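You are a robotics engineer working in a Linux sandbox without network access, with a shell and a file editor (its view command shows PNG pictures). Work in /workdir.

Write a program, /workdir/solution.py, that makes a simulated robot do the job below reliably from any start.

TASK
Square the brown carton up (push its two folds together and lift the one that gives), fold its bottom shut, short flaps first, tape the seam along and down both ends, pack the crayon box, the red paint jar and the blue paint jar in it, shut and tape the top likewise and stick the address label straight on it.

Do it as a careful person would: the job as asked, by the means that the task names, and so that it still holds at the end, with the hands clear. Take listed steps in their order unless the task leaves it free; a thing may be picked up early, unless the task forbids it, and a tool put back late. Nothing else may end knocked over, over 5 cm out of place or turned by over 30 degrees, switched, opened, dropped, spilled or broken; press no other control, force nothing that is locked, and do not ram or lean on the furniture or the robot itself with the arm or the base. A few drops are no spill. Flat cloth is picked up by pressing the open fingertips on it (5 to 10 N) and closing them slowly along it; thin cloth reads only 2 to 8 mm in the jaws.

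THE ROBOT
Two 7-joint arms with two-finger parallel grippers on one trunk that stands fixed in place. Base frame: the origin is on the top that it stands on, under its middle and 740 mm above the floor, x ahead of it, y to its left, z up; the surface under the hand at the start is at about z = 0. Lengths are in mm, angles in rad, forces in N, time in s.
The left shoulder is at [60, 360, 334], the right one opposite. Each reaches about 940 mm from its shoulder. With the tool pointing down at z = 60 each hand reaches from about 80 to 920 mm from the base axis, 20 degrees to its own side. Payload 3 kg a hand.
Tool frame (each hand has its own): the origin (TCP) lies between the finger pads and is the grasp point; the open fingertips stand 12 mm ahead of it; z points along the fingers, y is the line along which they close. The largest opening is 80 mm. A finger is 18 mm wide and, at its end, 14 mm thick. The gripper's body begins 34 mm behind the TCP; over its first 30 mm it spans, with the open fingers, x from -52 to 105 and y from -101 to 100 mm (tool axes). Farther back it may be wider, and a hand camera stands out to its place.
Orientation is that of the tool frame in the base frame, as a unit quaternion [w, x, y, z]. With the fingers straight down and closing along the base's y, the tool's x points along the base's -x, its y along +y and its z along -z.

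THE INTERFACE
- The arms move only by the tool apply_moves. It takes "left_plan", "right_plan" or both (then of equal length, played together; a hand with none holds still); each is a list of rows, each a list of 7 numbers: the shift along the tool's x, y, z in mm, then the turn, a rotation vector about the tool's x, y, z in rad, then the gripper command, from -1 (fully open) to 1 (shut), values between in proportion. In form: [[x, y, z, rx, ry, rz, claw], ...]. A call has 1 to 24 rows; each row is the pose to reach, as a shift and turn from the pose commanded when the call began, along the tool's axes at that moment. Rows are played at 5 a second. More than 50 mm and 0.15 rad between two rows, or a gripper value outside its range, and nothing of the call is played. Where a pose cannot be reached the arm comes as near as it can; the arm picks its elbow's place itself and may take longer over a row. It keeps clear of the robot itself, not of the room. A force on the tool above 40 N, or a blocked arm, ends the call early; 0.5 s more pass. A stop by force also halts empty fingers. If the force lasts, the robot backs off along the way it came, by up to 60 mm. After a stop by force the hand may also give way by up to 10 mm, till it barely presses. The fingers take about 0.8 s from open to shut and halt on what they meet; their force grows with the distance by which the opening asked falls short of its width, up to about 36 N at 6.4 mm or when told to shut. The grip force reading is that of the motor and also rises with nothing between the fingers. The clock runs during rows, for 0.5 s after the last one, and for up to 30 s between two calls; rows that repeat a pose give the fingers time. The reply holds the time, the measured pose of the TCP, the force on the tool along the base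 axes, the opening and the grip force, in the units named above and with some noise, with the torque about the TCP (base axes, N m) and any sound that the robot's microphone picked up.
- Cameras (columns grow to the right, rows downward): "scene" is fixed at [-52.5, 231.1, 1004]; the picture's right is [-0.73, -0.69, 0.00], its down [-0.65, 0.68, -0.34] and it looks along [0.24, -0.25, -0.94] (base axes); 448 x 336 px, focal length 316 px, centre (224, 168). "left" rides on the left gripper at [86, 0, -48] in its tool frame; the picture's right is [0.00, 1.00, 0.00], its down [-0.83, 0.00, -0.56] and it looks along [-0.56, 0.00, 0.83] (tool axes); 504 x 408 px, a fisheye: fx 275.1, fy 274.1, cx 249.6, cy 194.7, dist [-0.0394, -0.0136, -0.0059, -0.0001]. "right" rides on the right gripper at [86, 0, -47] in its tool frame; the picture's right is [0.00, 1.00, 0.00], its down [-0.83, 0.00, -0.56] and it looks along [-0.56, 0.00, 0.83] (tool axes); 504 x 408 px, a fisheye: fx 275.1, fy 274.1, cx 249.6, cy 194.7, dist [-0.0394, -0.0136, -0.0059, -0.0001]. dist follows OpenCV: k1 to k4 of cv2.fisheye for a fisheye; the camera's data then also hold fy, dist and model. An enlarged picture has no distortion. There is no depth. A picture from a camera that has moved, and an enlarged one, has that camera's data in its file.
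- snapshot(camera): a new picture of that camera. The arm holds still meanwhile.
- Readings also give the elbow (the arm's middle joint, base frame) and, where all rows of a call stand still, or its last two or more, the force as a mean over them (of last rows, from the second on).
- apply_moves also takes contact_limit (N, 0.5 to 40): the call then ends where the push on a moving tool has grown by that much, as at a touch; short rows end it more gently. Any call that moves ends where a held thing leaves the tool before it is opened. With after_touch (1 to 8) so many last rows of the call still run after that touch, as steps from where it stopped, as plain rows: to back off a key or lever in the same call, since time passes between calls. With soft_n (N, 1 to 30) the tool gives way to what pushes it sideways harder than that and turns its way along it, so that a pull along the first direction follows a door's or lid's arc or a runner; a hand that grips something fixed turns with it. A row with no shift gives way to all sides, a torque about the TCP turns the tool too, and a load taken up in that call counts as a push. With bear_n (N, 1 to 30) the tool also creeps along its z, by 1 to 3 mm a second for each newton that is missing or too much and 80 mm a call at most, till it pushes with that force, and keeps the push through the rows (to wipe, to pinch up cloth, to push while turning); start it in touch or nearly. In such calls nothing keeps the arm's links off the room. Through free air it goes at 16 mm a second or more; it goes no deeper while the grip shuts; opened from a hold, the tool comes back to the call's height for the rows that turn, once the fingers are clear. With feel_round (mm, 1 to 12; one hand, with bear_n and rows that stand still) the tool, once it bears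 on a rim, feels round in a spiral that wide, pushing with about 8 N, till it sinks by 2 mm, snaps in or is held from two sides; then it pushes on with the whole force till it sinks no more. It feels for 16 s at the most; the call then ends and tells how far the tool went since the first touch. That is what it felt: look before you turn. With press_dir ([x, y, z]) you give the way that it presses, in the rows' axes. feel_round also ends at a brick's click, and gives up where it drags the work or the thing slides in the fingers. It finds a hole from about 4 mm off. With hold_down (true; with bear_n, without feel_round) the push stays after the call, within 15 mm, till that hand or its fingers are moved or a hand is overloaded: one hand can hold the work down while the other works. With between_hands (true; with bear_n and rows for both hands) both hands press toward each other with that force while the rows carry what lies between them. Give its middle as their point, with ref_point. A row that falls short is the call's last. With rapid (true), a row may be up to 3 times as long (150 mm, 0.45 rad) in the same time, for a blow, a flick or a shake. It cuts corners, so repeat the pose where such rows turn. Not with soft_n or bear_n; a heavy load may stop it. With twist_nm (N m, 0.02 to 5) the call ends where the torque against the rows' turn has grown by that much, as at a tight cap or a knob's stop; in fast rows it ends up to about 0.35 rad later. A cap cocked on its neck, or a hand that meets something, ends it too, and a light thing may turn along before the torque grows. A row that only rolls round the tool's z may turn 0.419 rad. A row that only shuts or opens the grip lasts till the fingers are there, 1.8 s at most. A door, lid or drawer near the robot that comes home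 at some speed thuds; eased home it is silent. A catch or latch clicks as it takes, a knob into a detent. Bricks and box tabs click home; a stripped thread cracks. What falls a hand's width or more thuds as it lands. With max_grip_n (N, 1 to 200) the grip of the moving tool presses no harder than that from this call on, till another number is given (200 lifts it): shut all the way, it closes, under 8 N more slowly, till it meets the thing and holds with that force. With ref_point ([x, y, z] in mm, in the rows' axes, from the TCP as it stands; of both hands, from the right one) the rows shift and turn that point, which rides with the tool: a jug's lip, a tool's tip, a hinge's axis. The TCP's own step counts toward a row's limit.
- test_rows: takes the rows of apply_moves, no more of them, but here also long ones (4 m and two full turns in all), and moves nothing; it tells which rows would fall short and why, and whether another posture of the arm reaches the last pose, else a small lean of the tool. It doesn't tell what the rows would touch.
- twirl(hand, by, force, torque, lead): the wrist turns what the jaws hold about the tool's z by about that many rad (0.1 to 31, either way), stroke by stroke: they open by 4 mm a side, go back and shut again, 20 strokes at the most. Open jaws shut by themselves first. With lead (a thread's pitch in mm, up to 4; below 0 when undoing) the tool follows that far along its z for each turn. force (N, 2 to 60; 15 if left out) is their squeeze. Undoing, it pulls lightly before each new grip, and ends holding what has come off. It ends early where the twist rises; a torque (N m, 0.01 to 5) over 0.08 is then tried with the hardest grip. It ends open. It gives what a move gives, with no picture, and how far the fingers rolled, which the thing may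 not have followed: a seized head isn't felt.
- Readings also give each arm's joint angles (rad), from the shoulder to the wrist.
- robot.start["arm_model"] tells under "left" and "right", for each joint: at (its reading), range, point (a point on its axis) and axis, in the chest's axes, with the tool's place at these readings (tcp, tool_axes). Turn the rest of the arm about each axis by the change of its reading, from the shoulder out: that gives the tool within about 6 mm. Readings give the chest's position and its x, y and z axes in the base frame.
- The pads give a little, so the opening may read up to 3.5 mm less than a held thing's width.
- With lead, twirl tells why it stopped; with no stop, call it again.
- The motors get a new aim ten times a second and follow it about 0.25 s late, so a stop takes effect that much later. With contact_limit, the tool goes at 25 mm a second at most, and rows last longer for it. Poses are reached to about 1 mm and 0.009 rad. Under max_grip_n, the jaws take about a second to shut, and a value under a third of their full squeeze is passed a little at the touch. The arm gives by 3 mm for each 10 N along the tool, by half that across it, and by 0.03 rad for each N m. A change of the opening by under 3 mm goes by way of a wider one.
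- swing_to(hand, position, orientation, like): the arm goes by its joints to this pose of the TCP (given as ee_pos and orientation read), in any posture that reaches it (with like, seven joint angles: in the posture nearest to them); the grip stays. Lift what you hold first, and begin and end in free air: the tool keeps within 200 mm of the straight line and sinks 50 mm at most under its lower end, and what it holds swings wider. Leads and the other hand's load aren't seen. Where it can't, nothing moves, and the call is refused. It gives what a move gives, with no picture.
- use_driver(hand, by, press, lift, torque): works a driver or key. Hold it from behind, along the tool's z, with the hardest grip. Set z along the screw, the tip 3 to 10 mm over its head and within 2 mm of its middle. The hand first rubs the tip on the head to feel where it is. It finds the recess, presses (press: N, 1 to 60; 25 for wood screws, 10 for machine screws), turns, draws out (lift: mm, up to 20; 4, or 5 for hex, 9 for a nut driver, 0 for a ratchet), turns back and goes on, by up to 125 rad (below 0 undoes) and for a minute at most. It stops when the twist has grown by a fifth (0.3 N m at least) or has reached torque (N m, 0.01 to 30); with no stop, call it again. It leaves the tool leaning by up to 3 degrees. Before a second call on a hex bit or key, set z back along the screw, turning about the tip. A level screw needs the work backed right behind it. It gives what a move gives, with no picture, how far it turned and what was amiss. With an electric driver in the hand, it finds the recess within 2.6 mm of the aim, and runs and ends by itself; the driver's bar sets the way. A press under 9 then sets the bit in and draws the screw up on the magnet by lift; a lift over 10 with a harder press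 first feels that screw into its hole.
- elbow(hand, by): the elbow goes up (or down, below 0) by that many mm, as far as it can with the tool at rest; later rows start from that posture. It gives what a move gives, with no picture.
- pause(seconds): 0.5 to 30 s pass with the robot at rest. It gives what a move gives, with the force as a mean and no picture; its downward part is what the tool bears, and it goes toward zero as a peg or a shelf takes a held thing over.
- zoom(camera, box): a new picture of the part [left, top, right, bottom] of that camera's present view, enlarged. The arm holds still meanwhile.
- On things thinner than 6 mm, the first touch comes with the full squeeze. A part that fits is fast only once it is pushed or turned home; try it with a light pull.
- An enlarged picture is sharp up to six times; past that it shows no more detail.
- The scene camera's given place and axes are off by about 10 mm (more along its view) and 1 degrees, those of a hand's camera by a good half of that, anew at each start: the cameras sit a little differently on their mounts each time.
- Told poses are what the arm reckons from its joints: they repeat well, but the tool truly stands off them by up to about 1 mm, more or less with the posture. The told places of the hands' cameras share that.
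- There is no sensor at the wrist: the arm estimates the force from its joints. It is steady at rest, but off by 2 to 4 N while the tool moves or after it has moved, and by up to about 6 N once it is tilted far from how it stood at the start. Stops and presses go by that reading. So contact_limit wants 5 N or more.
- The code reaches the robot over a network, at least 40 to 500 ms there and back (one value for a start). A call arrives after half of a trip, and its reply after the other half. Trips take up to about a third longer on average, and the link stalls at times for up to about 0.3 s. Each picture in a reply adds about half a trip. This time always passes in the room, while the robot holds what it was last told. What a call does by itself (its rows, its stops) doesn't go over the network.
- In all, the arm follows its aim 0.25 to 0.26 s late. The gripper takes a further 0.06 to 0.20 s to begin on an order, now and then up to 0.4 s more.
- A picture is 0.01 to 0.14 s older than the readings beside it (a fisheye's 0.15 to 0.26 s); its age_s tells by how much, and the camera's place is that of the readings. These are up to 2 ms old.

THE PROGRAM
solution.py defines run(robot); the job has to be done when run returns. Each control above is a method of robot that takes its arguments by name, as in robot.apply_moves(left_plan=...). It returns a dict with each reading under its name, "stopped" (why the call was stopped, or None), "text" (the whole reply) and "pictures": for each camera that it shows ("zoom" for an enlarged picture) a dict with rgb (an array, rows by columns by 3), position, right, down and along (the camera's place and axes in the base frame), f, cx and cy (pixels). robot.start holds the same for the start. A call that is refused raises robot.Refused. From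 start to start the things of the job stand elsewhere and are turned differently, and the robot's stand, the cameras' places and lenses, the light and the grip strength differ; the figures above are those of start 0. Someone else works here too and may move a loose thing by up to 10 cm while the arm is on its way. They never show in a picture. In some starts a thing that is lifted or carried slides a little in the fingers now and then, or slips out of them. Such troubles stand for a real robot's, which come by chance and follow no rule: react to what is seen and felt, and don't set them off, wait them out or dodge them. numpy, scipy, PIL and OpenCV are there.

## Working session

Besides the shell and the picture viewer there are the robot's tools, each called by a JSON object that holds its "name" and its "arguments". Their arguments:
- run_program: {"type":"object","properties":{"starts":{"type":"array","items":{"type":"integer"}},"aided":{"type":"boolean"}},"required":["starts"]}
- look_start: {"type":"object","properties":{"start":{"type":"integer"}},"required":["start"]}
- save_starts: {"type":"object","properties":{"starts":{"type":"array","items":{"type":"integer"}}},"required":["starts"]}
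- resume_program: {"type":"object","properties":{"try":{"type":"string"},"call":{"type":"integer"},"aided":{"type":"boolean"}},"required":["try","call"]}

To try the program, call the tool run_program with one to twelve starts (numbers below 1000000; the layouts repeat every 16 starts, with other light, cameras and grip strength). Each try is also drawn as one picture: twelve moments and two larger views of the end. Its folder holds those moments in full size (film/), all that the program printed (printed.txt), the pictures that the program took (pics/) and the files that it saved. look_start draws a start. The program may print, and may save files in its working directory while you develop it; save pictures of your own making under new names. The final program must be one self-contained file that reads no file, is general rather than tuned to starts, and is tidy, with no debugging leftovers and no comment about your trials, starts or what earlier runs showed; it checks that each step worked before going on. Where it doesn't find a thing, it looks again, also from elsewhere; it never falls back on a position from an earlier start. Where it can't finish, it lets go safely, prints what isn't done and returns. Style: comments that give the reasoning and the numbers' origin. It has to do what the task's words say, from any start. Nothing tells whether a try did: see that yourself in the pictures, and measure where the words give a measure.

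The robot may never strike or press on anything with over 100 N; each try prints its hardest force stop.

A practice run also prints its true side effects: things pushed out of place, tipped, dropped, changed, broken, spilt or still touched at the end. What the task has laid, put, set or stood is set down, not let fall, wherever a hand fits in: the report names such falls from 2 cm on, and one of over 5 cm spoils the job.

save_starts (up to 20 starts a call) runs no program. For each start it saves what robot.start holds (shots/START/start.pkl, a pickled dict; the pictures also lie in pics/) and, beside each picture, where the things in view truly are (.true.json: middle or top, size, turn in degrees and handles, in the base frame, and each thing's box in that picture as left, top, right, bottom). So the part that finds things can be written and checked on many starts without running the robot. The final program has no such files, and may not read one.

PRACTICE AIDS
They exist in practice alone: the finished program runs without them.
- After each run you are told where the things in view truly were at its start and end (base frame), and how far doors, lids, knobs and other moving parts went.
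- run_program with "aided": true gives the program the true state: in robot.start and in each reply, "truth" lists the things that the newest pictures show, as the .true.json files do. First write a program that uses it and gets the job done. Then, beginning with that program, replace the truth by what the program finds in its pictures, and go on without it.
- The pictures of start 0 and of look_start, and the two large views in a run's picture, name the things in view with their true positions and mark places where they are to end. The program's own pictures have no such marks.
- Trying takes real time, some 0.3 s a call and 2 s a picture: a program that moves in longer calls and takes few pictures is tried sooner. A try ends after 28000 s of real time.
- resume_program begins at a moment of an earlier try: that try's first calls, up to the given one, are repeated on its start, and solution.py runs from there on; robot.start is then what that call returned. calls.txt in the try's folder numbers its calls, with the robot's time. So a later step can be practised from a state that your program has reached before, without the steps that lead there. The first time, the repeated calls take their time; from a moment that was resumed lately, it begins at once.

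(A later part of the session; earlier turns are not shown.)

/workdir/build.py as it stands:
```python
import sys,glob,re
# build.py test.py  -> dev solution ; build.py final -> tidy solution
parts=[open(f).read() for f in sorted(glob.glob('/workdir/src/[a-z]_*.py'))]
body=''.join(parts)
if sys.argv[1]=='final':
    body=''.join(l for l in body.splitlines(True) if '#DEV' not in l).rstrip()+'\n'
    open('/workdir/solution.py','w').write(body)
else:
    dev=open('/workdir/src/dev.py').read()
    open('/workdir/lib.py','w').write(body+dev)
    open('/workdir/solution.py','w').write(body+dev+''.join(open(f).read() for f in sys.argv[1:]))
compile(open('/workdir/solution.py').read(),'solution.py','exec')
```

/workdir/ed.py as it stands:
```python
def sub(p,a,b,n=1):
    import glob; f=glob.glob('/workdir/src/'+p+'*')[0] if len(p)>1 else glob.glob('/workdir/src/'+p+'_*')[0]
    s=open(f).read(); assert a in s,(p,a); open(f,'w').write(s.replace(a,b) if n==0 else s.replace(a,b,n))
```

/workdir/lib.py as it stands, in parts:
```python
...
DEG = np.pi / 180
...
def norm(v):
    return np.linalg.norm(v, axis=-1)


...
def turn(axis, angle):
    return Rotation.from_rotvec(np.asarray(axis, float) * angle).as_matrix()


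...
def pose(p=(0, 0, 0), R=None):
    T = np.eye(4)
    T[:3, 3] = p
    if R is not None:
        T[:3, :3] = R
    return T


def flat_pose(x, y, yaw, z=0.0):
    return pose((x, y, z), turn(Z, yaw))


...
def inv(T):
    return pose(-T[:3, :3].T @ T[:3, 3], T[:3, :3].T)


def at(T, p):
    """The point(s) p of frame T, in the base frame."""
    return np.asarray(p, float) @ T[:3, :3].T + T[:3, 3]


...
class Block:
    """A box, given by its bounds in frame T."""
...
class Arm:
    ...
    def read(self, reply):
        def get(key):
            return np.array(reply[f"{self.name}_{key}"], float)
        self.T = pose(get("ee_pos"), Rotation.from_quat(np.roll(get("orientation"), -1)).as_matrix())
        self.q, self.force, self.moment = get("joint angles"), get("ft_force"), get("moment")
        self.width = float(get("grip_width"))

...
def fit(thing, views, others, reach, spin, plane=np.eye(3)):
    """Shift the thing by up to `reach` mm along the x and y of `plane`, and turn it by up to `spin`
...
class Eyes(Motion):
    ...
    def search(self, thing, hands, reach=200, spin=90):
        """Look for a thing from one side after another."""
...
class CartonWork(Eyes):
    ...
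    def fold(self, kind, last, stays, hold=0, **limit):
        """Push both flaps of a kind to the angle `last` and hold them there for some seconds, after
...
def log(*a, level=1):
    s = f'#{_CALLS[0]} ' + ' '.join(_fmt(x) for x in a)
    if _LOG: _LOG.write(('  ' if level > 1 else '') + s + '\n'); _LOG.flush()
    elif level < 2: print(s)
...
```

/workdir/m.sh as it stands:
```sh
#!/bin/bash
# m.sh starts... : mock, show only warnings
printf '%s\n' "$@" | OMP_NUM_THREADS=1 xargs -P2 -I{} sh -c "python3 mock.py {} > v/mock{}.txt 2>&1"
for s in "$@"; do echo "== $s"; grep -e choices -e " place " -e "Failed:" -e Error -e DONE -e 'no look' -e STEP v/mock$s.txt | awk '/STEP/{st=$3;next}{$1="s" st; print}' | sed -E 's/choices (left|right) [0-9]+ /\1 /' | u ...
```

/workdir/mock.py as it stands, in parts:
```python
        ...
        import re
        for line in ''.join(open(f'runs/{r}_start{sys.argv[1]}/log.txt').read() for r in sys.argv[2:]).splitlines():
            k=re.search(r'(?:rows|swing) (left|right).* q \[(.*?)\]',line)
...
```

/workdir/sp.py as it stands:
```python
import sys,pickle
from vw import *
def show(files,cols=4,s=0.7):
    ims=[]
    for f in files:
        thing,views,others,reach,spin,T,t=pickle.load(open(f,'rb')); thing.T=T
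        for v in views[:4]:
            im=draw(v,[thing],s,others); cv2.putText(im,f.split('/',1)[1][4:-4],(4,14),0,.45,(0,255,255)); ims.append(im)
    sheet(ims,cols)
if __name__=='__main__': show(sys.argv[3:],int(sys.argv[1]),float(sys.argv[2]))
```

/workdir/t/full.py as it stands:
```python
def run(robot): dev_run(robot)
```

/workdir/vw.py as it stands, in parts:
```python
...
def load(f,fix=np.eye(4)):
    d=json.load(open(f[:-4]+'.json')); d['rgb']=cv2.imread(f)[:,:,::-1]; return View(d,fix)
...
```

{"name": "run_program", "arguments": {"starts": [1,2,3,10], "aided": true}}

```text
start 1: the program ran to its end; ended at 148 s after 75 calls; force stops 0; side effects: none; picture: runs/051_start1/film.png
truly, at the start (base frame, mm): crayon box middle [285.0, 76.0, 17.0], turned 109.0 degrees; paint jar middle [214.0, 9.0, 26.0], turned 106.0 degrees; paint jar middle [189.0, 96.0, 26.0], turned 106.0 degrees; address label middle [8.0, 148.0, 75.0], turned -77.0 degrees; carton leaflet middle [526.0, -138.0, 133.0], turned -97.0 degrees; red tape gun middle [165.0, -541.0, 29.0], turned 13.0 degrees
truly, at the end (base frame, mm): brown carton middle [79.0, -172.0, 2.0], turned -73.0 degrees; crayon box middle [285.0, 76.0, 17.0], turned 109.0 degrees; brown carton inside top [39.0, -184.0, 74.0], turned -73.0 degrees; paint jar middle [214.0, 9.0, 26.0], turned 106.0 degrees; paint jar middle [189.0, 96.0, 26.0], turned 106.0 degrees; address label middle [8.0, 148.0, 75.0], turned -77.0 degrees; carton leaflet middle [526.0, -138.0, 133.0], turned -97.0 degrees; purple painting shirt middle [370.0, 541.0, 6.0], its own corners (two of the hem, then the upper outer ends) [[203.0, 310.0, 8.0], [536.0, 310.0, 3.0], [621.0, 655.0, 3.0],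 [118.0, 655.0, 8.0]], the middle of its top edge [370.0, 744.0, 6.0], 100% lying open; orange painting shirt middle [330.0, 541.0, 2.0], its own corners (two of the hem, then the upper outer ends) [[163.0, 310.0, 2.0], [497.0, 310.0, 2.0], [582.0, 656.0, 2.0], [77.0, 656.0, 3.0]], the middle of its top edge [330.0, 744.0, 2.0], 100% lying open; brown carton back top flap middle [200.0, -282.0, 11.0], turned to 0.0 degrees (shut 90.0, open 0.0); brown carton front top flap middle [159.0, -148.0, 2.0], turned to 0.0 degrees (shut 90.0, open 0.0); brown carton left top flap middle [147.0, -120.0, 8.0], turned to 0.0 degrees (shut 90.0, open 0.0); goods board middle [245.0, 65.0, 3.0], turned 106.0 degrees
truly, parts that move: brown carton right top flap turns from 90 (shut) to 0 (open) degrees: -0 at the start, -0 to -0 on the way, -0 at the end; brown carton back top flap turns from 90 (shut) to 0 (open) degrees: 0 at the start, 0 to 0 on the way, 0 at the end; brown carton back wall turns from 90 (shut) to 0 (open) degrees: 178 at the start, 178 to 178 on the way, 178 at the end; brown carton front top flap turns from 90 (shut) to 0 (open) degrees: 0 at the start, 0 to 0 on the way, 0 at the end; brown carton left top flap turns from 90 (shut) to 0 (open) degrees: 0 at the start, 0 to 0 on the way, 0 at the end; brown carton left wall turns from 90 (shut) to 0 (open) degrees: 2 at the start, 2 to 2 on the way, 2 at the end; brown carton back bottom flap turns from 90 (shut) to 0 (open) degrees: 0 at the start, 0 to 0 on the way, 0 at the end; brown carton front bottom flap turns from 90 (shut) to 0 (open) degrees: 0 at the start, 0 to 0 on the way, 0 at the end

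start 2: the program ran to its end; ended at 141 s after 73 calls; force stops 0; side effects: none; picture: runs/051_start2/film.png
truly, at the start (base frame, mm): crayon box middle [245.0, 188.0, 17.0], turned -111.0 degrees; brown carton inside top [123.0, -125.0, 74.0], turned -106.0 degrees; paint jar middle [343.0, 194.0, 26.0], turned -114.0 degrees; paint jar middle [306.0, 112.0, 26.0], turned -114.0 degrees; address label middle [6.0, 157.0, 75.0], turned -106.0 degrees; carton leaflet middle [516.0, -170.0, 133.0], turned -86.0 degrees; goods board middle [283.0, 171.0, 3.0], turned -114.0 degrees; brown carton left top flap middle [248.0, -129.0, 8.0], turned to 0.0 degrees (shut 90.0, open 0.0); purple painting shirt middle [370.0, 541.0, 6.0], its own corners (two of the hem, then the upper outer ends) [[203.0, 310.0, 8.0], [536.0, 310.0, 3.0], [621.0, 655.0, 3.0], [118.0, 655.0, 8.0]], the middle of its top edge [370.0, 744.0, 6.0], 100% lying open; brown carton front top flap middle [244.0, -159.0, 2.0], turned to 0.0 degrees (shut 90.0, open 0.0); orange painting shirt middle [330.0, 541.0, 2.0], its own corners (two of the hem, then the upper outer ends) [[163.0, 310.0, 2.0], [497.0, 310.0, 2.0], [582.0, 656.0, 2.0], [77.0, 656.0, 3.0]], the middle of its top edge [330.0, 744.0, 2.0], 100% lying open
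truly, at the end (base frame, mm): brown carton middle [163.0, -136.0, 2.0], turned -106.0 degrees; crayon box middle [245.0, 188.0, 17.0], turned -111.0 degrees; brown carton inside top [123.0, -125.0, 74.0], turned -106.0 degrees; paint jar middle [343.0, 194.0, 26.0], turned -114.0 degrees; paint jar middle [306.0, 112.0, 26.0], turned -114.0 degrees; address label middle [6.0, 157.0, 75.0], turned -106.0 degrees; carton leaflet middle [516.0, -170.0, 133.0], turned -86.0 degrees; brown carton left top flap middle [248.0, -129.0, 8.0], turned to 0.0 degrees (shut 90.0, open 0.0); brown carton front top flap middle [244.0, -159.0, 2.0], turned to 0.0 degrees (shut 90.0, open 0.0); purple painting shirt middle [370.0, 541.0, 6.0], its own corners (two of the hem, then the upper outer ends) [[203.0, 310.0, 8.0], [536.0, 310.0, 3.0], [621.0, 655.0, 3.0], [118.0, 655.0, 8.0]], the middle of its top edge [370.0, 744.0, 6.0], 100% lying open; orange painting shirt middle [330.0, 541.0, 2.0], its own corners (two of the hem, then the upper outer ends) [[163.0, 310.0, 2.0], [497.0, 310.0, 2.0], [582.0, 656.0, 2.0], [77.0, 656.0, 3.0]], the middle of its top edge [330.0, 744.0, 2.0], 100% lying open; brown carton back top flap middle [206.0, -294.0, 11.0], turned to 0.0 degrees (shut 90.0, open 0.0); brown carton left wall middle [171.0, -107.0, 8.0], turned to 2.0 degrees (shut 90.0, open 0.0)
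truly, parts that move: brown carton left top flap turns from 90 (shut) to 0 (open) degrees: 0 at the start, 0 to 0 on the way, 0 at the end; brown carton front top flap turns from 90 (shut) to 0 (open) degrees: 0 at the start, 0 to 0 on the way, 0 at the end; brown carton back top flap turns from 90 (shut) to 0 (open) degrees: 0 at the start, 0 to 0 on the way, 0 at the end; brown carton left wall turns from 90 (shut) to 0 (open) degrees: 2 at the start, 2 to 2 on the way, 2 at the end; brown carton back wall turns from 90 (shut) to 0 (open) degrees: 178 at the start, 178 to 178 on the way, 178 at the end; brown carton back bottom flap turns from 90 (shut) to 0 (open) degrees: 0 at the start, 0 to 0 on the way, 0 at the end; brown carton left bottom flap turns from 90 (shut) to 0 (open) degrees: 0 at the start, 0 to 0 on the way, 0 at the end; brown carton front bottom flap turns from 90 (shut) to 0 (open) degrees: 0 at the start, 0 to 0 on the way, 0 at the end

start 3: the program ran to its end; ended at 119 s after 73 calls; force stops 0; side effects: none; picture: runs/051_start3/film.png
truly, at the start (base frame, mm): crayon box middle [386.0, 235.0, 17.0], turned 171.0 degrees; brown carton inside top [111.0, -147.0, 74.0], turned -61.0 degrees; paint jar middle [412.0, 141.0, 26.0], turned 168.0 degrees; paint jar middle [324.0, 160.0, 26.0], turned 168.0 degrees; address label middle [8.0, 129.0, 75.0], turned -68.0 degrees; carton leaflet middle [497.0, -146.0, 133.0], turned -82.0 degrees; goods board middle [377.0, 194.0, 3.0], turned 168.0 degrees; purple painting shirt middle [370.0, 541.0, 6.0], its own corners (two of the hem, then the upper outer ends) [[203.0, 310.0, 8.0], [536.0, 310.0, 3.0], [622.0, 655.0, 3.0], [118.0, 655.0, 8.0]], the middle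 of its top edge [370.0, 744.0, 6.0], 100% lying open; orange painting shirt middle [330.0, 541.0, 2.0], its own corners (two of the hem, then the upper outer ends) [[163.0, 310.0, 2.0], [497.0, 310.0, 2.0], [582.0, 656.0, 2.0], [78.0, 656.0, 3.0]], the middle of its top edge [330.0, 744.0, 2.0], 100% lying open; brown carton right top flap middle [300.0, -238.0, 4.0], turned to -0.0 degrees (shut 90.0, open 0.0); brown carton back top flap middle [289.0, -209.0, 11.0], turned to 0.0 degrees (shut 90.0, open 0.0)
truly, at the end (base frame, mm): crayon box middle [386.0, 235.0, 17.0], turned 171.0 degrees; brown carton inside top [111.0, -147.0, 74.0], turned -61.0 degrees; paint jar middle [412.0, 141.0, 26.0], turned 168.0 degrees; paint jar middle [324.0, 160.0, 26.0], turned 168.0 degrees; address label middle [8.0, 129.0, 75.0], turned -68.0 degrees; carton leaflet middle [497.0, -146.0, 133.0], turned -82.0 degrees; brown carton back top flap middle [289.0, -209.0, 11.0], turned to 0.0 degrees (shut 90.0, open 0.0); brown carton back wall middle [215.0, -250.0, 11.0], turned to 178.0 degrees (shut 90.0, open 0.0); brown carton front top flap middle [221.0, -87.0, 2.0], turned to 0.0 degrees (shut 90.0, open 0.0); purple painting shirt middle [370.0, 541.0, 6.0], its own corners (two of the hem, then the upper outer ends) [[203.0, 310.0, 8.0], [536.0, 310.0, 3.0], [622.0, 655.0, 3.0], [118.0, 655.0, 8.0]], the middle of its top edge [370.0, 744.0, 6.0], 100% lying open; brown carton left top flap middle [203.0, -62.0, 8.0], turned to 0.0 degrees (shut 90.0, open 0.0); orange painting shirt middle [330.0, 541.0, 2.0], its own corners (two of the hem, then the upper outer ends) [[163.0, 310.0, 2.0], [497.0, 310.0, 2.0], [582.0, 656.0, 2.0], [78.0, 656.0, 3.0]], the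 middle of its top edge [330.0, 744.0, 2.0], 100% lying open; brown carton left wall middle [133.0, -101.0, 8.0], turned to 2.0 degrees (shut 90.0, open 0.0); brown carton back bottom flap middle [142.0, -290.0, 11.0], turned to 0.0 degrees (shut 90.0, open 0.0)
truly, parts that move: brown carton right top flap turns from 90 (shut) to 0 (open) degrees: -0 at the start, -0 to -0 on the way, -0 at the end; brown carton back top flap turns from 90 (shut) to 0 (open) degrees: 0 at the start, 0 to 0 on the way, 0 at the end; brown carton back wall turns from 90 (shut) to 0 (open) degrees: 178 at the start, 178 to 178 on the way, 178 at the end; brown carton front top flap turns from 90 (shut) to 0 (open) degrees: 0 at the start, 0 to 0 on the way, 0 at the end; brown carton left top flap turns from 90 (shut) to 0 (open) degrees: 0 at the start, 0 to 0 on the way, 0 at the end; brown carton back bottom flap turns from 90 (shut) to 0 (open) degrees: 0 at the start, 0 to 0 on the way, 0 at the end; brown carton left wall turns from 90 (shut) to 0 (open) degrees: 2 at the start, 2 to 2 on the way, 2 at the end; brown carton front bottom flap turns from 90 (shut) to 0 (open) degrees: 0 at the start, 0 to 0 on the way, 0 at the end

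start 10: the program ran to its end; ended at 110 s after 62 calls; force stops 0; side effects: none; picture: runs/051_start10/film.png
truly, at the start (base frame, mm): crayon box middle [214.0, 38.0, 17.0], turned -86.0 degrees; brown carton inside top [50.0, -184.0, 74.0], turned -86.0 degrees; paint jar middle [300.0, 84.0, 26.0], turned -89.0 degrees; paint jar middle [301.0, -6.0, 26.0], turned -89.0 degrees; address label middle [7.0, 149.0, 75.0], turned -105.0 degrees; carton leaflet middle [514.0, -176.0, 133.0], turned -97.0 degrees; red tape gun middle [172.0, -545.0, 29.0], turned 16.0 degrees; brown carton back top flap middle [184.0, -316.0, 11.0], turned to 0.0 degrees (shut 90.0, open 0.0)
truly, at the end (base frame, mm): brown carton middle [92.0, -181.0, 2.0], turned -86.0 degrees; crayon box middle [214.0, 38.0, 17.0], turned -86.0 degrees; brown carton inside top [50.0, -184.0, 74.0], turned -86.0 degrees; paint jar middle [300.0, 84.0, 26.0], turned -89.0 degrees; paint jar middle [301.0, -6.0, 26.0], turned -89.0 degrees; address label middle [7.0, 149.0, 75.0], turned -105.0 degrees; carton leaflet middle [514.0, -176.0, 133.0], turned -97.0 degrees; goods board middle [256.0, 38.0, 3.0], turned -89.0 degrees; brown carton left top flap middle [170.0, -146.0, 8.0], turned to 0.0 degrees (shut 90.0, open 0.0); brown carton front top flap middle [176.0, -176.0, 2.0], turned to 0.0 degrees (shut 90.0, open 0.0); purple painting shirt middle [370.0, 541.0, 6.0], its own corners (two of the hem, then the upper outer ends) [[203.0, 310.0, 8.0], [536.0, 310.0, 3.0], [621.0, 655.0, 3.0], [118.0, 655.0, 8.0]], the middle of its top edge [370.0, 744.0, 6.0], 100% lying open; orange painting shirt middle [330.0, 541.0, 2.0], its own corners (two of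 the hem, then the upper outer ends) [[163.0, 310.0, 2.0], [497.0, 310.0, 2.0], [582.0, 656.0, 2.0], [77.0, 656.0, 3.0]], the middle of its top edge [330.0, 744.0, 2.0], 100% lying open; brown carton back top flap middle [184.0, -316.0, 11.0], turned to 0.0 degrees (shut 90.0, open 0.0); brown carton left wall middle [90.0, -151.0, 8.0], turned to 2.0 degrees (shut 90.0, open 0.0)
truly, parts that move: brown carton back top flap turns from 90 (shut) to 0 (open) degrees: 0 at the start, 0 to 0 on the way, 0 at the end; brown carton front top flap turns from 90 (shut) to 0 (open) degrees: 0 at the start, 0 to 0 on the way, 0 at the end; brown carton left top flap turns from 90 (shut) to 0 (open) degrees: 0 at the start, 0 to 0 on the way, 0 at the end; brown carton back wall turns from 90 (shut) to 0 (open) degrees: 178 at the start, 178 to 178 on the way, 178 at the end; brown carton left wall turns from 90 (shut) to 0 (open) degrees: 2 at the start, 2 to 2 on the way, 2 at the end; brown carton back bottom flap turns from 90 (shut) to 0 (open) degrees: 0 at the start, 0 to 0 on the way, 0 at the end; brown carton left bottom flap turns from 90 (shut) to 0 (open) degrees: 0 at the start, 0 to 0 on the way, 0 at the end; brown carton front bottom flap turns from 90 (shut) to 0 (open) degrees: 0 at the start, 0 to 0 on the way, 0 at the end
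```

```bash
cd /workdir; cat > lg.py <<'EOF'
import sys,re,glob
# lg.py RUNPREFIX [level]: compact log; level 0 = only oddities
lv=int(sys.argv[2]) if len(sys.argv)>2 else 0
lo,hi=(int(sys.argv[3]),int(sys.argv[4])) if len(sys.argv)>4 else (0,9999)
for d in sorted(glob.glob(f'runs/{sys.argv[1]}' + ('' if 'start' in sys.argv[1] else '*'))):
    print('==',d); prev=None; step=''; n=0
    for l in open(d+'/log.txt').read().splitlines():
        if l.startswith('  ') and lv<2: continue
        m=re.match(r'\s*#(\d+) (.*)',l)
        if m: n=int(m[1])
        if not lo<=n<=hi: continue
        b=m[2] if m else l
        if b.startswith('STEP'):
            step=b.split()[1]
            if not lv: continue
        if not lv:
            if b.startswith('spot'):
                sup=float(re.search(r'sup (\S+)',b)[1]); e=re.search(r'ERR \[(\S+) (\S+)\] (\S+)',b); mv=float(re.search(r'moved (\S+)',b)[1])
                if sup>0.58 and (mv<12 or step in '0 1 18'.split()) and (not e or abs(float(e[1]))+abs(float(e[2]))<4.5 and (abs(float(e[3]))<2.5 or 'jar' in b)): continue
            elif re.match(r'calibrated|take|table|edges|span|squeeze|holding|press|rolled|held|tape (left|right)|TEXT heard: (rip|snap)|STATE|fold.*None|item at',b) and not 'thud' in b: continue
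            elif b.startswith('rows') and b.endswith('touch') : continue
            elif b.startswith('swing') and b.endswith('None') and float(b.split()[-2])<0.35: continue
            elif b.startswith('place') and b.endswith(' 8'): continue
            elif b.startswith('choices') and re.search(r'\((\d+) ',b): continue
        b=re.sub(r' (\w+ [BT]=-?0\b|\w+ wall=(89|90|91))','',b); b=b.replace(' tilt 0','').replace('stopped in ','')
        if b!=prev: print(f'{n} s{step}',b[:230])
        prev=b
EOF
python3 lg.py 051
```

```text
== runs/051_start1
37 s1 spot leaflet 16 sup 0.37 [523.8 -137.7] -96.8 moved 2.03 ERR [0.00 2.21] -0.19 z 133.0
37 s1 spot leaflet 130 sup 0.37 [523.8 -137.7] -96.8 moved 2.03 ERR [0.00 2.21] -0.19 z 133.0
40 s1 spot leaflet 200 sup 0.15 [538.1 -152.1] -96.6 moved 19.2 ERR [-12.7 -13.6] -0.40 z 133.0
45 s1 spot leaflet 16 sup 0.41 [523.8 -143.9] -97.1 moved 5.65 ERR [-6.09 1.47] 0.09 z 133.0
45 s1 spot leaflet 130 sup 0.37 [523.8 -138.2] -96.7 moved 2.02 ERR [-0.42 2.15] -0.33 z 133.0
48 s1 spot leaflet 200 sup 0.15 [537.8 -151.2] -96.7 moved 17.4 ERR [-11.7 -13.3] -0.33 z 133.0
51 s1 spot leaflet 200 sup 0.56 [524.6 -137.9] -96.5 moved 1.42 ERR [-0.01 1.43] -0.47 z 133.0
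53 s1 spot leaflet 16 sup 0.44 [524.0 -142.9] -97.1 moved 5.04 ERR [-5.07 1.34] 0.09 z 133.0
53 s1 spot leaflet 130 sup 0.44 [524.0 -142.9] -97.1 moved 5.04 ERR [-5.07 1.34] 0.09 z 133.0
56 s1 spot leaflet 200 sup 0.50 [524.6 -139.9] -96.1 moved 2.05 ERR [-2.04 1.19] -0.89 z 133.0
61 s1 spot leaflet 16 sup 0.44 [523.8 -143.6] -97.0 moved 5.09 ERR [-5.81 1.51] 0.02 z 133.0
61 s1 spot leaflet 130 sup 0.43 [523.8 -143.6] -97.1 moved 5.13 ERR [-5.85 1.50] 0.09 z 133.0
64 s1 spot leaflet 200 sup 0.16 [538.3 -151.7] -96.7 moved 18.1 ERR [-12.2 -13.8] -0.26 z 133.0
69 s1 spot leaflet 16 sup 0.42 [523.8 -143.6] -97.0 moved 5.13 ERR [-5.81 1.51] 0.02 z 133.0
69 s1 spot leaflet 130 sup 0.41 [523.8 -143.6] -97.1 moved 5.16 ERR [-5.85 1.50] 0.09 z 133.0
72 s1 spot leaflet 200 sup 0.15 [537.8 -151.7] -96.7 moved 17.8 ERR [-12.2 -13.3] -0.33 z 133.0
75 s1 CRASH on.py", line 1834, in dev_run
75 s1 <run_path>.Failed: the leaflet was never where the hands came to it
75 s1 
== runs/051_start10
38 s1 spot leaflet 16 sup 0.35 [511.8 -173.9] -96.5 moved 3.76 ERR [1.89 2.41] -0.47 z 133.0
38 s1 spot leaflet 130 sup 0.35 [511.8 -173.6] -96.5 moved 3.95 ERR [2.14 2.44] -0.47 z 133.0
41 s1 spot leaflet 200 sup 0.57 [514.1 -177.0] -96.4 moved 0.44 ERR [-1.02 -0.20] -0.61 z 133.0
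43 s1 spot leaflet 16 sup 0.40 [512.1 -181.9] -96.7 moved 5.28 ERR [-6.10 1.23] -0.33 z 133.0
43 s1 spot leaflet 130 sup 0.33 [511.6 -173.8] -96.5 moved 4.08 ERR [1.90 2.65] -0.54 z 133.0
46 s1 spot leaflet 200 sup 0.55 [514.1 -176.8] -96.5 moved 0.22 ERR [-0.80 -0.17] -0.54 z 133.0
48 s1 spot leaflet 16 sup 0.43 [512.6 -181.4] -96.7 moved 4.84 ERR [-5.55 0.80] -0.33 z 133.0
48 s1 spot leaflet 130 sup 0.34 [512.1 -174.1] -96.5 moved 3.40 ERR [1.70 2.13] -0.54 z 133.0
51 s1 spot leaflet 200 sup 0.55 [514.3 -176.8] -96.4 moved 0.26 ERR [-0.74 -0.42] -0.61 z 133.0
53 s1 spot leaflet 16 sup 0.42 [512.1 -181.9] -96.5 moved 5.55 ERR [-6.03 1.25] -0.47 z 133.0
53 s1 spot leaflet 130 sup 0.31 [511.8 -172.4] -96.7 moved 5.04 ERR [3.30 2.59] -0.33 z 133.0
56 s1 spot leaflet 200 sup 0.55 [514.1 -177.3] -96.3 moved 0.53 ERR [-1.24 -0.22] -0.68 z 133.0
58 s1 spot leaflet 16 sup 0.41 [512.6 -181.6] -96.6 moved 4.64 ERR [-5.76 0.77] -0.40 z 133.0
58 s1 spot leaflet 130 sup 0.41 [512.6 -181.6] -96.6 moved 4.64 ERR [-5.76 0.77] -0.40 z 133.0
59 s1 swing right [406.3 -84.6 306.4] q [0.42 0.01 0.56 2.21 -0.73 1.55 -0.24] off 0.40 None
62 s1 CRASH on.py", line 1834, in dev_run
62 s1 <run_path>.Failed: the leaflet was never where the hands came to it
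62 s1 
== runs/051_start2
31 s0 spot tape gun 160 sup 0.98 [165.4 -535.6] 11.4 moved 6.35 ERR [-2.09 -3.07] 0.64 z 29.0
35 s1 spot leaflet 16 sup 0.37 [515.2 -163.5] -86.3 moved 6.74 ERR [6.52 0.39] 0.35 z 133.0
35 s1 spot leaflet 130 sup 0.37 [515.2 -163.5] -86.3 moved 6.74 ERR [6.52 0.39] 0.35 z 133.0
38 s1 spot leaflet 200 sup 0.34 [528.0 -165.2] -86.7 moved 12.3 ERR [4.12 -12.2] 0.70 z 133.0
41 s1 spot leaflet 200 sup 0.55 [518.2 -168.3] -86.5 moved 2.30 ERR [1.53 -2.30] 0.49 z 133.0
43 s1 spot leaflet 16 sup 0.36 [515.0 -162.4] -86.6 moved 6.79 ERR [7.69 0.59] 0.56 z 133.0
43 s1 spot leaflet 130 sup 0.36 [515.0 -162.4] -86.6 moved 6.79 ERR [7.69 0.59] 0.56 z 133.0
46 s1 spot leaflet 200 sup 0.35 [528.0 -165.4] -86.6 moved 10.2 ERR [3.89 -12.2] 0.63 z 133.0
49 s1 spot leaflet 200 sup 0.55 [518.2 -168.8] -86.5 moved 0.50 ERR [1.03 -2.27] 0.49 z 133.0
51 s1 spot leaflet 16 sup 0.36 [515.2 -162.4] -86.6 moved 7.13 ERR [7.67 0.34] 0.56 z 133.0
51 s1 spot leaflet 130 sup 0.36 [515.2 -162.4] -86.6 moved 7.13 ERR [7.67 0.34] 0.56 z 133.0
54 s1 spot leaflet 200 sup 0.33 [528.5 -165.4] -86.7 moved 10.8 ERR [3.85 -12.7] 0.70 z 133.0
57 s1 spot leaflet 200 sup 0.55 [518.2 -168.4] -86.6 moved 0.47 ERR [1.50 -2.30] 0.56 z 133.0
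59 s1 spot leaflet 16 sup 0.36 [515.4 -163.0] -86.4 moved 5.99 ERR [6.97 0.12] 0.42 z 133.0
59 s1 spot leaflet 130 sup 0.38 [515.7 -165.4] -86.2 moved 3.85 ERR [4.56 0.01] 0.21 z 133.0
62 s1 spot leaflet 200 sup 0.33 [528.2 -165.6] -86.6 moved 10.4 ERR [3.63 -12.4] 0.63 z 133.0
65 s1 spot leaflet 200 sup 0.55 [518.4 -168.6] -86.5 moved 0.33 ERR [1.27 -2.53] 0.49 z 133.0
67 s1 spot leaflet 16 sup 0.36 [515.9 -164.3] -86.4 moved 4.96 ERR [5.70 -0.30] 0.42 z 133.0
67 s1 spot leaflet 130 sup 0.38 [515.9 -165.0] -86.3 moved 4.39 ERR [5.01 -0.27] 0.28 z 133.0
70 s1 spot leaflet 200 sup 0.40 [528.0 -165.7] -86.8 moved 9.93 ERR [3.61 -12.2] 0.77 z 133.0
73 s1 spot leaflet 200 sup 0.54 [518.7 -168.4] -86.6 moved 0.31 ERR [1.44 -2.79] 0.63 z 133.0
73 s1 CRASH on.py", line 1834, in dev_run
73 s1 <run_path>.Failed: the leaflet was never where the hands came to it
73 s1 
== runs/051_start3
35 s1 spot leaflet 16 sup 0.42 [497.0 -147.5] -82.7 moved 3.91 ERR [-1.52 0.17] 0.70 z 133.0
35 s1 spot leaflet 130 sup 0.42 [498.0 -154.4] -82.3 moved 10.7 ERR [-8.43 0.12] 0.34 z 133.0
38 s1 spot leaflet 200 sup 0.36 [498.0 -147.3] -82.2 moved 4.26 ERR [-1.42 -0.81] 0.20 z 133.0
41 s1 spot leaflet 200 sup 0.54 [496.2 -147.0] -82.1 moved 3.10 ERR [-0.87 0.89] 0.06 z 133.0
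43 s1 spot leaflet 16 sup 0.42 [496.3 -149.5] -82.6 moved 2.48 ERR [-3.34 1.17] 0.56 z 133.0
43 s1 spot leaflet 130 sup 0.42 [496.3 -149.5] -82.6 moved 2.48 ERR [-3.34 1.17] 0.56 z 133.0
46 s1 spot leaflet 200 sup 0.38 [498.0 -147.1] -82.2 moved 1.76 ERR [-1.18 -0.85] 0.20 z 133.0
51 s1 spot leaflet 16 sup 0.43 [499.0 -149.8] -82.6 moved 4.26 ERR [-3.98 -1.53] 0.63 z 133.0
51 s1 spot leaflet 130 sup 0.43 [499.0 -149.8] -82.6 moved 4.26 ERR [-3.98 -1.53] 0.63 z 133.0
54 s1 spot leaflet 200 sup 0.34 [498.0 -145.7] -82.6 moved 1.95 ERR [0.15 -1.05] 0.56 z 133.0
57 s1 spot leaflet 200 sup 0.55 [496.5 -146.3] -82.2 moved 0.33 ERR [-0.23 0.54] 0.20 z 133.0
59 s1 spot leaflet 16 sup 0.43 [497.5 -149.0] -82.6 moved 2.89 ERR [-3.04 -0.14] 0.63 z 133.0
59 s1 spot leaflet 130 sup 0.43 [497.8 -149.0] -82.6 moved 2.99 ERR [-3.07 -0.38] 0.63 z 133.0
62 s1 spot leaflet 200 sup 0.37 [497.2 -148.3] -81.6 moved 2.08 ERR [-2.26 0.13] -0.43 z 133.0
65 s1 spot leaflet 200 sup 0.55 [496.2 -146.5] -82.1 moved 0.33 ERR [-0.41 0.82] 0.13 z 133.0
67 s1 spot leaflet 16 sup 0.43 [497.8 -149.2] -82.6 moved 3.10 ERR [-3.29 -0.35] 0.56 z 133.0
67 s1 spot leaflet 130 sup 0.43 [497.8 -149.2] -82.6 moved 3.10 ERR [-3.29 -0.35] 0.56 z 133.0
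70 s1 spot leaflet 200 sup 0.38 [498.0 -147.7] -82.0 moved 2.11 ERR [-1.82 -0.74] -0.01 z 133.0
73 s1 CRASH on.py", line 1834, in dev_run
73 s1 <run_path>.Failed: the leaflet was never where the hands came to it
73 s1 
```

```bash
cd /workdir; python3 sp.py 3 0.9 runs/051_start1/spot{37_lea16,40_lea200,51_lea200}.pkl
```

```text
(no output)
```

View /workdir/v/m.png

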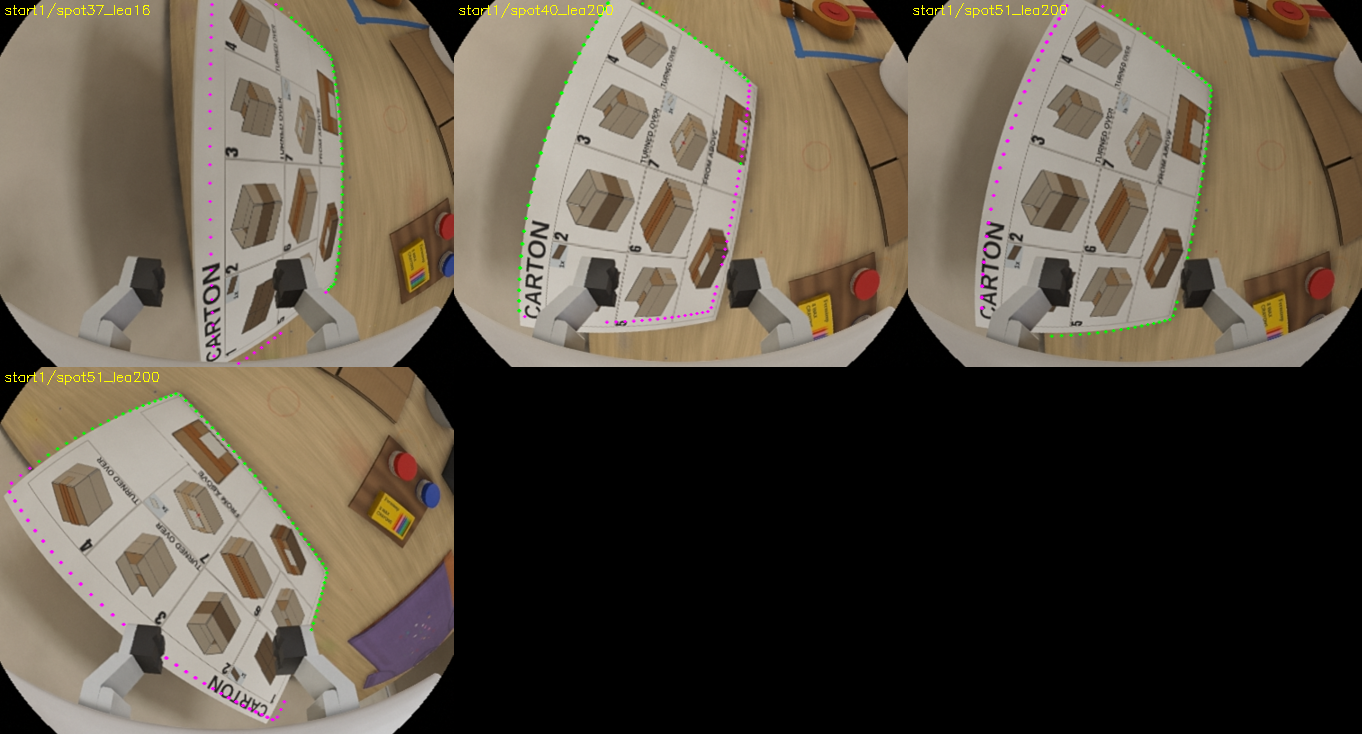

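```bash
cd /workdir && cat > a2.py <<'EOF'
import pickle,glob
from vw import *
D=[pickle.load(open(f,'rb')) for f in sorted(glob.glob('runs/051_*/spot*lea200.pkl'))[::3]+sorted(glob.glob('runs/051_*/spot*lea16.pkl'))[::5]]
print(len(D))
for lean,L,y0 in ((27.5,297,-96.5),(29,297,-96.5),(30,297,-96.5),(30,300,-96.5),(30,303,-96.5),(30,306,-96.5),(29.5,303,-96.5),(30.5,303,-96.5),(30,303,-98)):
    S=[];E=[]
    for thing,views,others,reach,spin,T,t in D:
        G=flat_pose(*t['centre'][:2],t['yaw']*DEG); thing.T=G
        thing.marked=[Block((-210,0,0),(210,1.5,L),pose((0,y0,0),turn(X,-lean*DEG)))]
        T,s=fit(thing,views,others,16,6*DEG); S.append(s); E.append(at(inv(T),G[:3,3])[:2])
    print(lean,L,y0,np.mean(S).round(2),np.min(S).round(2),np.mean(E,0),np.abs(E).max(0))
EOF
python3 a2.py
```

```text
16
27.5 297 -96.5 0.4 0.15 [-0.19 -4.29] [12.58 16.93]
29 297 -96.5 0.42 0.13 [-4.41 -2.53] [22.02 14.8 ]
30 297 -96.5 0.41 0.14 [-5.61 -2.76] [22.87 13.68]
30 300 -96.5 0.52 0.13 [-2.83 -1.58] [20.24  9.47]
30 303 -96.5 0.67 0.25 [-1.3  -0.03] [8.52 2.68]
30 306 -96.5 0.74 0.53 [-0.36  2.7 ] [2.55 3.8 ]
29.5 303 -96.5 0.75 0.57 [ 0.22 -0.47] [1.51 2.42]
30.5 303 -96.5 0.6 0.24 [-2.25  0.38] [10.47  3.5 ]
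30 303 -98 0.67 0.25 [-1.35 -1.54] [8.73 4.2 ]
```

```bash
cd /workdir && sed -i 's/^for lean,L,y0 in .*/for lean,L,y0 in ((27.5,303,-96.5),(28,303,-96.5),(28.5,303,-96.5),(29,303,-96.5),(28,306,-96.5),(29,306,-96.5),(28,301,-96.5),(27,306,-96.5)):/' a2.py && python3 a2.py
```

```text
16
27.5 303 -96.5 0.63 0.33 [ 0.55 -1.39] [6.41 4.49]
28 303 -96.5 0.67 0.42 [-0.4  -1.31] [4.7  3.97]
28.5 303 -96.5 0.72 0.41 [-0.12 -0.95] [4.26 3.42]
29 303 -96.5 0.75 0.51 [ 0.17 -0.81] [2.65 2.92]
28 306 -96.5 0.69 0.46 [-0.82  0.72] [3.48 2.4 ]
29 306 -96.5 0.75 0.56 [-0.55  1.55] [3.47 3.17]
28 301 -96.5 0.56 0.34 [-0.01 -1.35] [3.93 4.13]
27 306 -96.5 0.57 0.34 [0.38 0.67] [8.75 2.7 ]
```

```bash
cd /workdir && python3 - <<'EOF'
from ed import sub
sub('e','-27.5 * DEG','-29.3 * DEG'); sub('e','1.5, 297)','1.5, 304)'); sub('i','(0, 1, 287)','(0, 1, 293)')
EOF
python3 build.py t/full.py
```

```text
(no output)
```

{"name": "run_program", "arguments": {"starts": [2], "aided": true}}

```text
start 2: the program ran to its end; ended at 400 s after 160 calls; force stops 0; side effects: none; picture: runs/052_start2/film.png
truly, at the start (base frame, mm): crayon box middle [245.0, 188.0, 17.0], turned -111.0 degrees; brown carton inside top [123.0, -125.0, 74.0], turned -106.0 degrees; paint jar middle [343.0, 194.0, 26.0], turned -114.0 degrees; paint jar middle [306.0, 112.0, 26.0], turned -114.0 degrees; address label middle [6.0, 157.0, 75.0], turned -106.0 degrees; carton leaflet middle [516.0, -170.0, 133.0], turned -86.0 degrees; goods board middle [283.0, 171.0, 3.0], turned -114.0 degrees; brown carton left top flap middle [248.0, -129.0, 8.0], turned to 0.0 degrees (shut 90.0, open 0.0); purple painting shirt middle [370.0, 541.0, 6.0], its own corners (two of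 the hem, then the upper outer ends) [[203.0, 310.0, 8.0], [536.0, 310.0, 3.0], [621.0, 655.0, 3.0], [118.0, 655.0, 8.0]], the middle of its top edge [370.0, 744.0, 6.0], 100% lying open; brown carton front top flap middle [244.0, -159.0, 2.0], turned to 0.0 degrees (shut 90.0, open 0.0); orange painting shirt middle [330.0, 541.0, 2.0], its own corners (two of the hem, then the upper outer ends) [[163.0, 310.0, 2.0], [497.0, 310.0, 2.0], [582.0, 656.0, 2.0], [77.0, 656.0, 3.0]], the middle of its top edge [330.0, 744.0, 2.0], 100% lying open
truly, at the end (base frame, mm): brown carton middle [390.0, -157.0, 119.0], turned -66.0 degrees; crayon box middle [245.0, 188.0, 17.0], turned -111.0 degrees; brown carton inside top [456.0, -127.0, 161.0], turned -66.0 degrees; paint jar middle [343.0, 194.0, 26.0], turned -114.0 degrees; paint jar middle [306.0, 112.0, 26.0], turned -114.0 degrees; address label middle [6.0, 157.0, 75.0], turned -106.0 degrees; brown carton back bottom flap middle [532.0, -133.0, 203.0], turned to 0.0 degrees (shut 90.0, open 0.0); brown carton left bottom flap middle [420.0, -52.0, 199.0], turned to 0.0 degrees (shut 90.0, open 0.0); brown carton front bottom flap middle [391.0, -157.0, 203.0], turned to 0.1 degrees (shut 90.0, open 0.0); brown carton right bottom flap middle [503.0, -238.0, 199.0], turned to -0.0 degrees (shut 90.0, open 0.0); brown carton back wall middle [532.0, -133.0, 119.0], turned to 105.5 degrees (shut 90.0, open 0.0); brown carton left wall middle [420.0, -52.0, 119.0], turned to 74.5 degrees (shut 90.0, open 0.0); brown carton right wall middle [503.0, -238.0, 119.0], turned to 74.5 degrees (shut 90.0, open 0.0); brown carton back top flap middle [532.0, -133.0, 35.0], turned to 0.2 degrees (shut 90.0, open 0.0);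 brown carton left top flap middle [420.0, -52.0, 39.0], turned to 0.3 degrees (shut 90.0, open 0.0); brown carton front top flap middle [391.0, -157.0, 35.0], turned to 0.1 degrees (shut 90.0, open 0.0)
truly, parts that move: brown carton left top flap turns from 90 (shut) to 0 (open) degrees: 0 at the start, 0 to 0.5 on the way, 0.3 at the end; brown carton front top flap turns from 90 (shut) to 0 (open) degrees: 0 at the start, 0 to 0.1 on the way, 0.1 at the end; brown carton back top flap turns from 90 (shut) to 0 (open) degrees: 0 at the start, 0 to 0.2 on the way, 0.2 at the end; brown carton left wall turns from 90 (shut) to 0 (open) degrees: 2 at the start, 2 to 129.4 on the way, 74.5 at the end; brown carton back wall turns from 90 (shut) to 0 (open) degrees: 178 at the start, 50.6 to 178 on the way, 105.5 at the end; brown carton back bottom flap turns from 90 (shut) to 0 (open) degrees: 0 at the start, 0 to 0 on the way, 0 at the end; brown carton left bottom flap turns from 90 (shut) to 0 (open) degrees: 0 at the start, 0 to 0 on the way, 0 at the end; brown carton front bottom flap turns from 90 (shut) to 0 (open) degrees: 0 at the start, 0 to 0.1 on the way, 0.1 at the end
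```

```bash
cd /workdir; python3 lg.py 052 1 32 999 | tail -90
```

```text
== runs/052_start2
32 s1 STEP 1 making room clock 57.8 real 78 cpu 15
35 s1 spot leaflet 16 sup 0.62 [515.2 -169.0] -86.7 moved 1.53 ERR [1.04 0.73] 0.67 z 133.0
37 s1 take leaflet 3.10
41 s1 spot leaflet 16 sup 0.62 [505.7 -822.1] -90.3 moved 4.74 ERR [0.89 0.25] 0.28 z 133.0
41 s2 STEP 2 squaring the carton clock 77.7 real 110 cpu 16
45 s2 spot carton 16 sup 0.63 [145.0 -203.2] -105.4 moved 1.03 ERR [0.38 -0.45] -0.65 z 2.00
47 s2 rows left t 98.3 [232.2 -113.8 22.4] err [0.22 -0.74 13.0] 0.00 F [-0.10 -1.40 1.90] w 79.9 q [0.99 0.51 0.19 2.33 -0.29 0.31 -1.19] row 6 (left hand): touch
52 s2 spot carton 16 sup 0.94 [473.5 -247.0] -92.3 moved 5.41 ERR [-0.04 -0.29] 0.28 z 2.00
59 s2 spot carton 16 sup 0.90 [474.0 -247.8] -92.3 moved 0.90 ERR [-0.77 -0.81] 0.28 z 2.00
61 s2 rows left t 127.6 [481.3 -59.2 13.5] err [-0.22 -0.32 6.97] 0.00 F [0.40 -2.00 1.80] w 50.0 q [0.70 0.67 0.08 2.08 0.26 0.29 -1.09] row 8 (left hand): touch
61 s2 table left -0.26 [0.40 -2.00 1.80]
62 s2 rows right t 130.1 [466.3 -437.5 14.4] err [-0.13 0.40 6.89] 0.00 F [-0.40 -1.40 -0.60] w 50.2 q [-0.38 0.41 0.17 2.53 0.75 0.35 0.66] row 8 (right hand): touch
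62 s2 table right -0.17 [-0.40 -1.40 -0.60]
64 s2 edges [-169.0 1.85 3.09] [169.3 1.93 10.2] [-1.60 52.3 7.70]
65 s2 span 331.0 [-0.80 19.5 -3.30]
70 s3 STEP 3 standing it bottom up clock 175.2 real 249 cpu 31
70 s3 place [460.0 -145.0] 112.0 8
84 s3 spot carton 16 sup 0.54 [473.9 -191.0] 87.6 moved 2.85 ERR [0.33 -0.39] 0.39 z 2.00
86 s3 squeeze 8.49
88 s4 STEP 4 folding the bottom shut clock 213.4 real 292 cpu 36
97 s4 spot carton 16 sup 0.44 [461.8 -146.8] 113.1 moved 2.47 ERR [3.00 -0.19] 0.88 z 119.0 tilt 90
97 s4 spot carton 130 sup 0.44 [461.8 -146.8] 113.1 moved 2.47 ERR [3.00 -0.19] 0.88 z 119.0 tilt 90
100 s4 spot carton 200 sup 0.20 [460.2 -146.0] 113.3 moved 1.03 ERR [1.99 -1.35] 0.66 z 119.0 tilt 90
106 s4 spot carton 200 sup 0.20 [460.3 -144.8] 113.5 moved 0.35 ERR [0.98 -0.89] 0.54 z 119.0 tilt 90
113 s4 spot carton 200 sup 0.27 [462.2 -146.3] 114.5 moved 2.57 ERR [4.39 0.01] -0.47 z 119.0 tilt 90
119 s4 spot carton 200 sup 0.27 [461.5 -145.2] 113.8 moved 1.52 ERR [2.35 -0.04] 0.21 z 119.0 tilt 90
124 s4 swing left [431.2 -82.1 324.3] q [0.75 0.00 0.19 2.15 -0.45 0.81 -0.99] off 0.21 None
126 s4 spot carton 200 sup 0.37 [461.2 -144.8] 113.6 moved 1.27 ERR [1.51 -0.00] 0.43 z 119.0 tilt 90
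133 s4 spot carton 200 sup 0.36 [462.0 -144.0] 113.0 moved 2.24 ERR [0.43 1.15] 0.99 z 119.0 tilt 90
133 s4 choices left 72 (14 frame0@(0, 5)/1)
133 s4 choices left 200 (20 frame0@(0, 5)/1)
133 s4 choices left 194 (19 frame0@(0, 5)/1)
133 s4 choices left 66 (16 other0@(0, 9)/1)
139 s4 spot carton 200 sup 0.31 [465.3 -142.8] 112.1 moved 5.71 ERR [-0.62 4.87] 1.89 z 119.0 tilt 90
146 s4 spot carton 200 sup 0.39 [464.5 -142.0] 112.2 moved 5.41 ERR [-1.45 4.43] 1.78 z 119.0 tilt 90
153 s4 spot carton 200 sup 0.50 [463.2 -143.8] 114.5 moved 3.48 ERR [2.53 1.95] -0.47 z 119.0 tilt 90
154 s4 swing left [551.9 123.9 349.8] q [0.53 -0.07 -0.01 2.13 -0.32 1.00 -1.36] off 0.16 None
160 s4 spot carton 200 sup 0.31 [463.2 -144.2] 114.2 moved 3.34 ERR [2.70 1.82] -0.24 z 119.0 tilt 90
160 s4 CRASH ing the bottom shut", lambda: self.shut_flaps(156, 3)),
160 s4 <run_path>.Failed: the carton was not found
160 s4 
```

```bash
cd /workdir && python3 sp.py 3 0.95 runs/052_start2/spot{84_car16,97_car16,106_car200}.pkl
```

```text
(no output)
```

View /workdir/v/m.png

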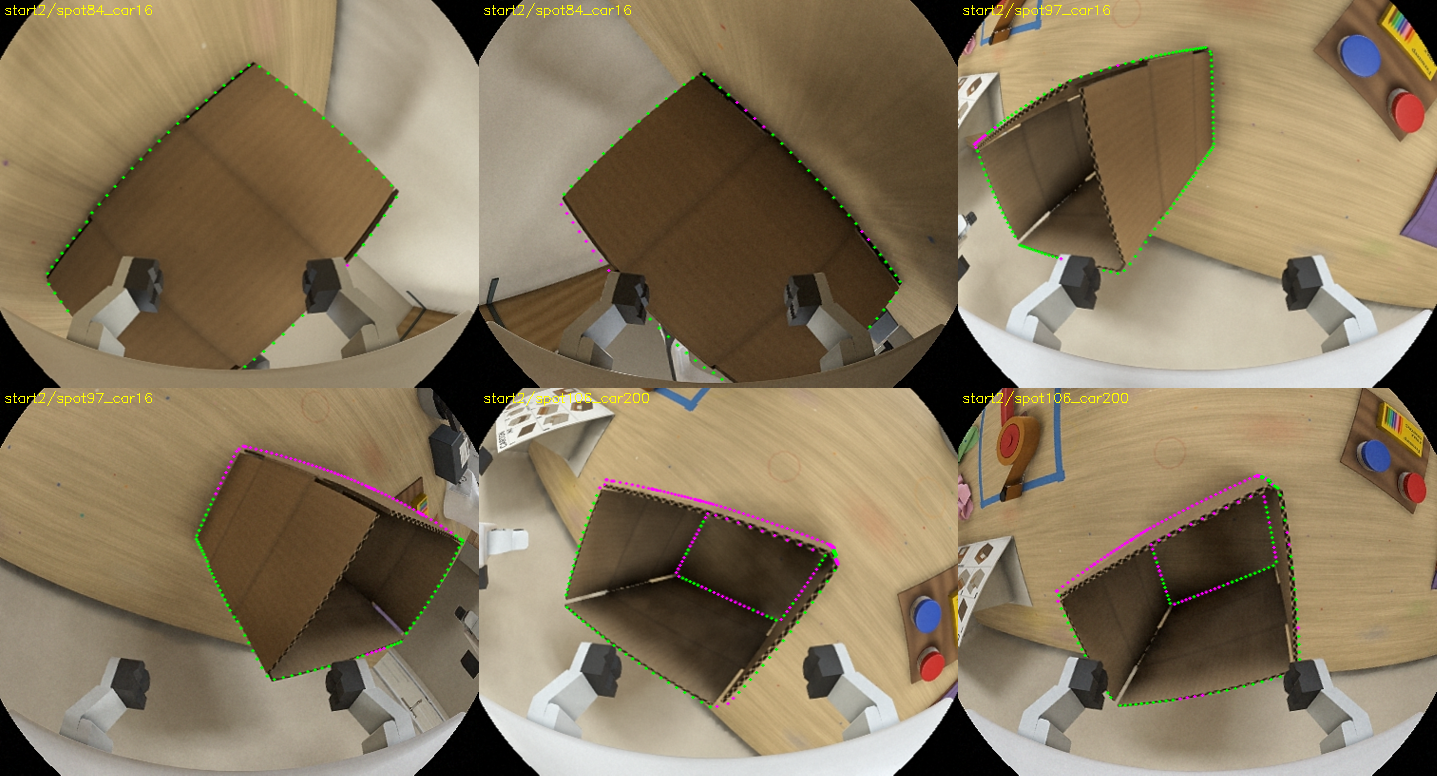

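```bash
cd /workdir && python3 - <<'EOF'
from ed import sub
sub('dev',"""    if support < 0.7 or err and (norm(err[1]) > 3 or abs(err[2]) > 2 and 'jar' not in thing.name):
""","""    if m.feeder.T is not None or support < 0.7:
""")
sub('dev',"""T, t))
    return T, support""","""T, t if err else None))
    if LENIENT and (norm(err[1]) < 8 if err else support > 0.2): support = 1.0
    return T, support
LENIENT = True""")
EOF
python3 build.py t/full.py
```

```text
(no output)
```

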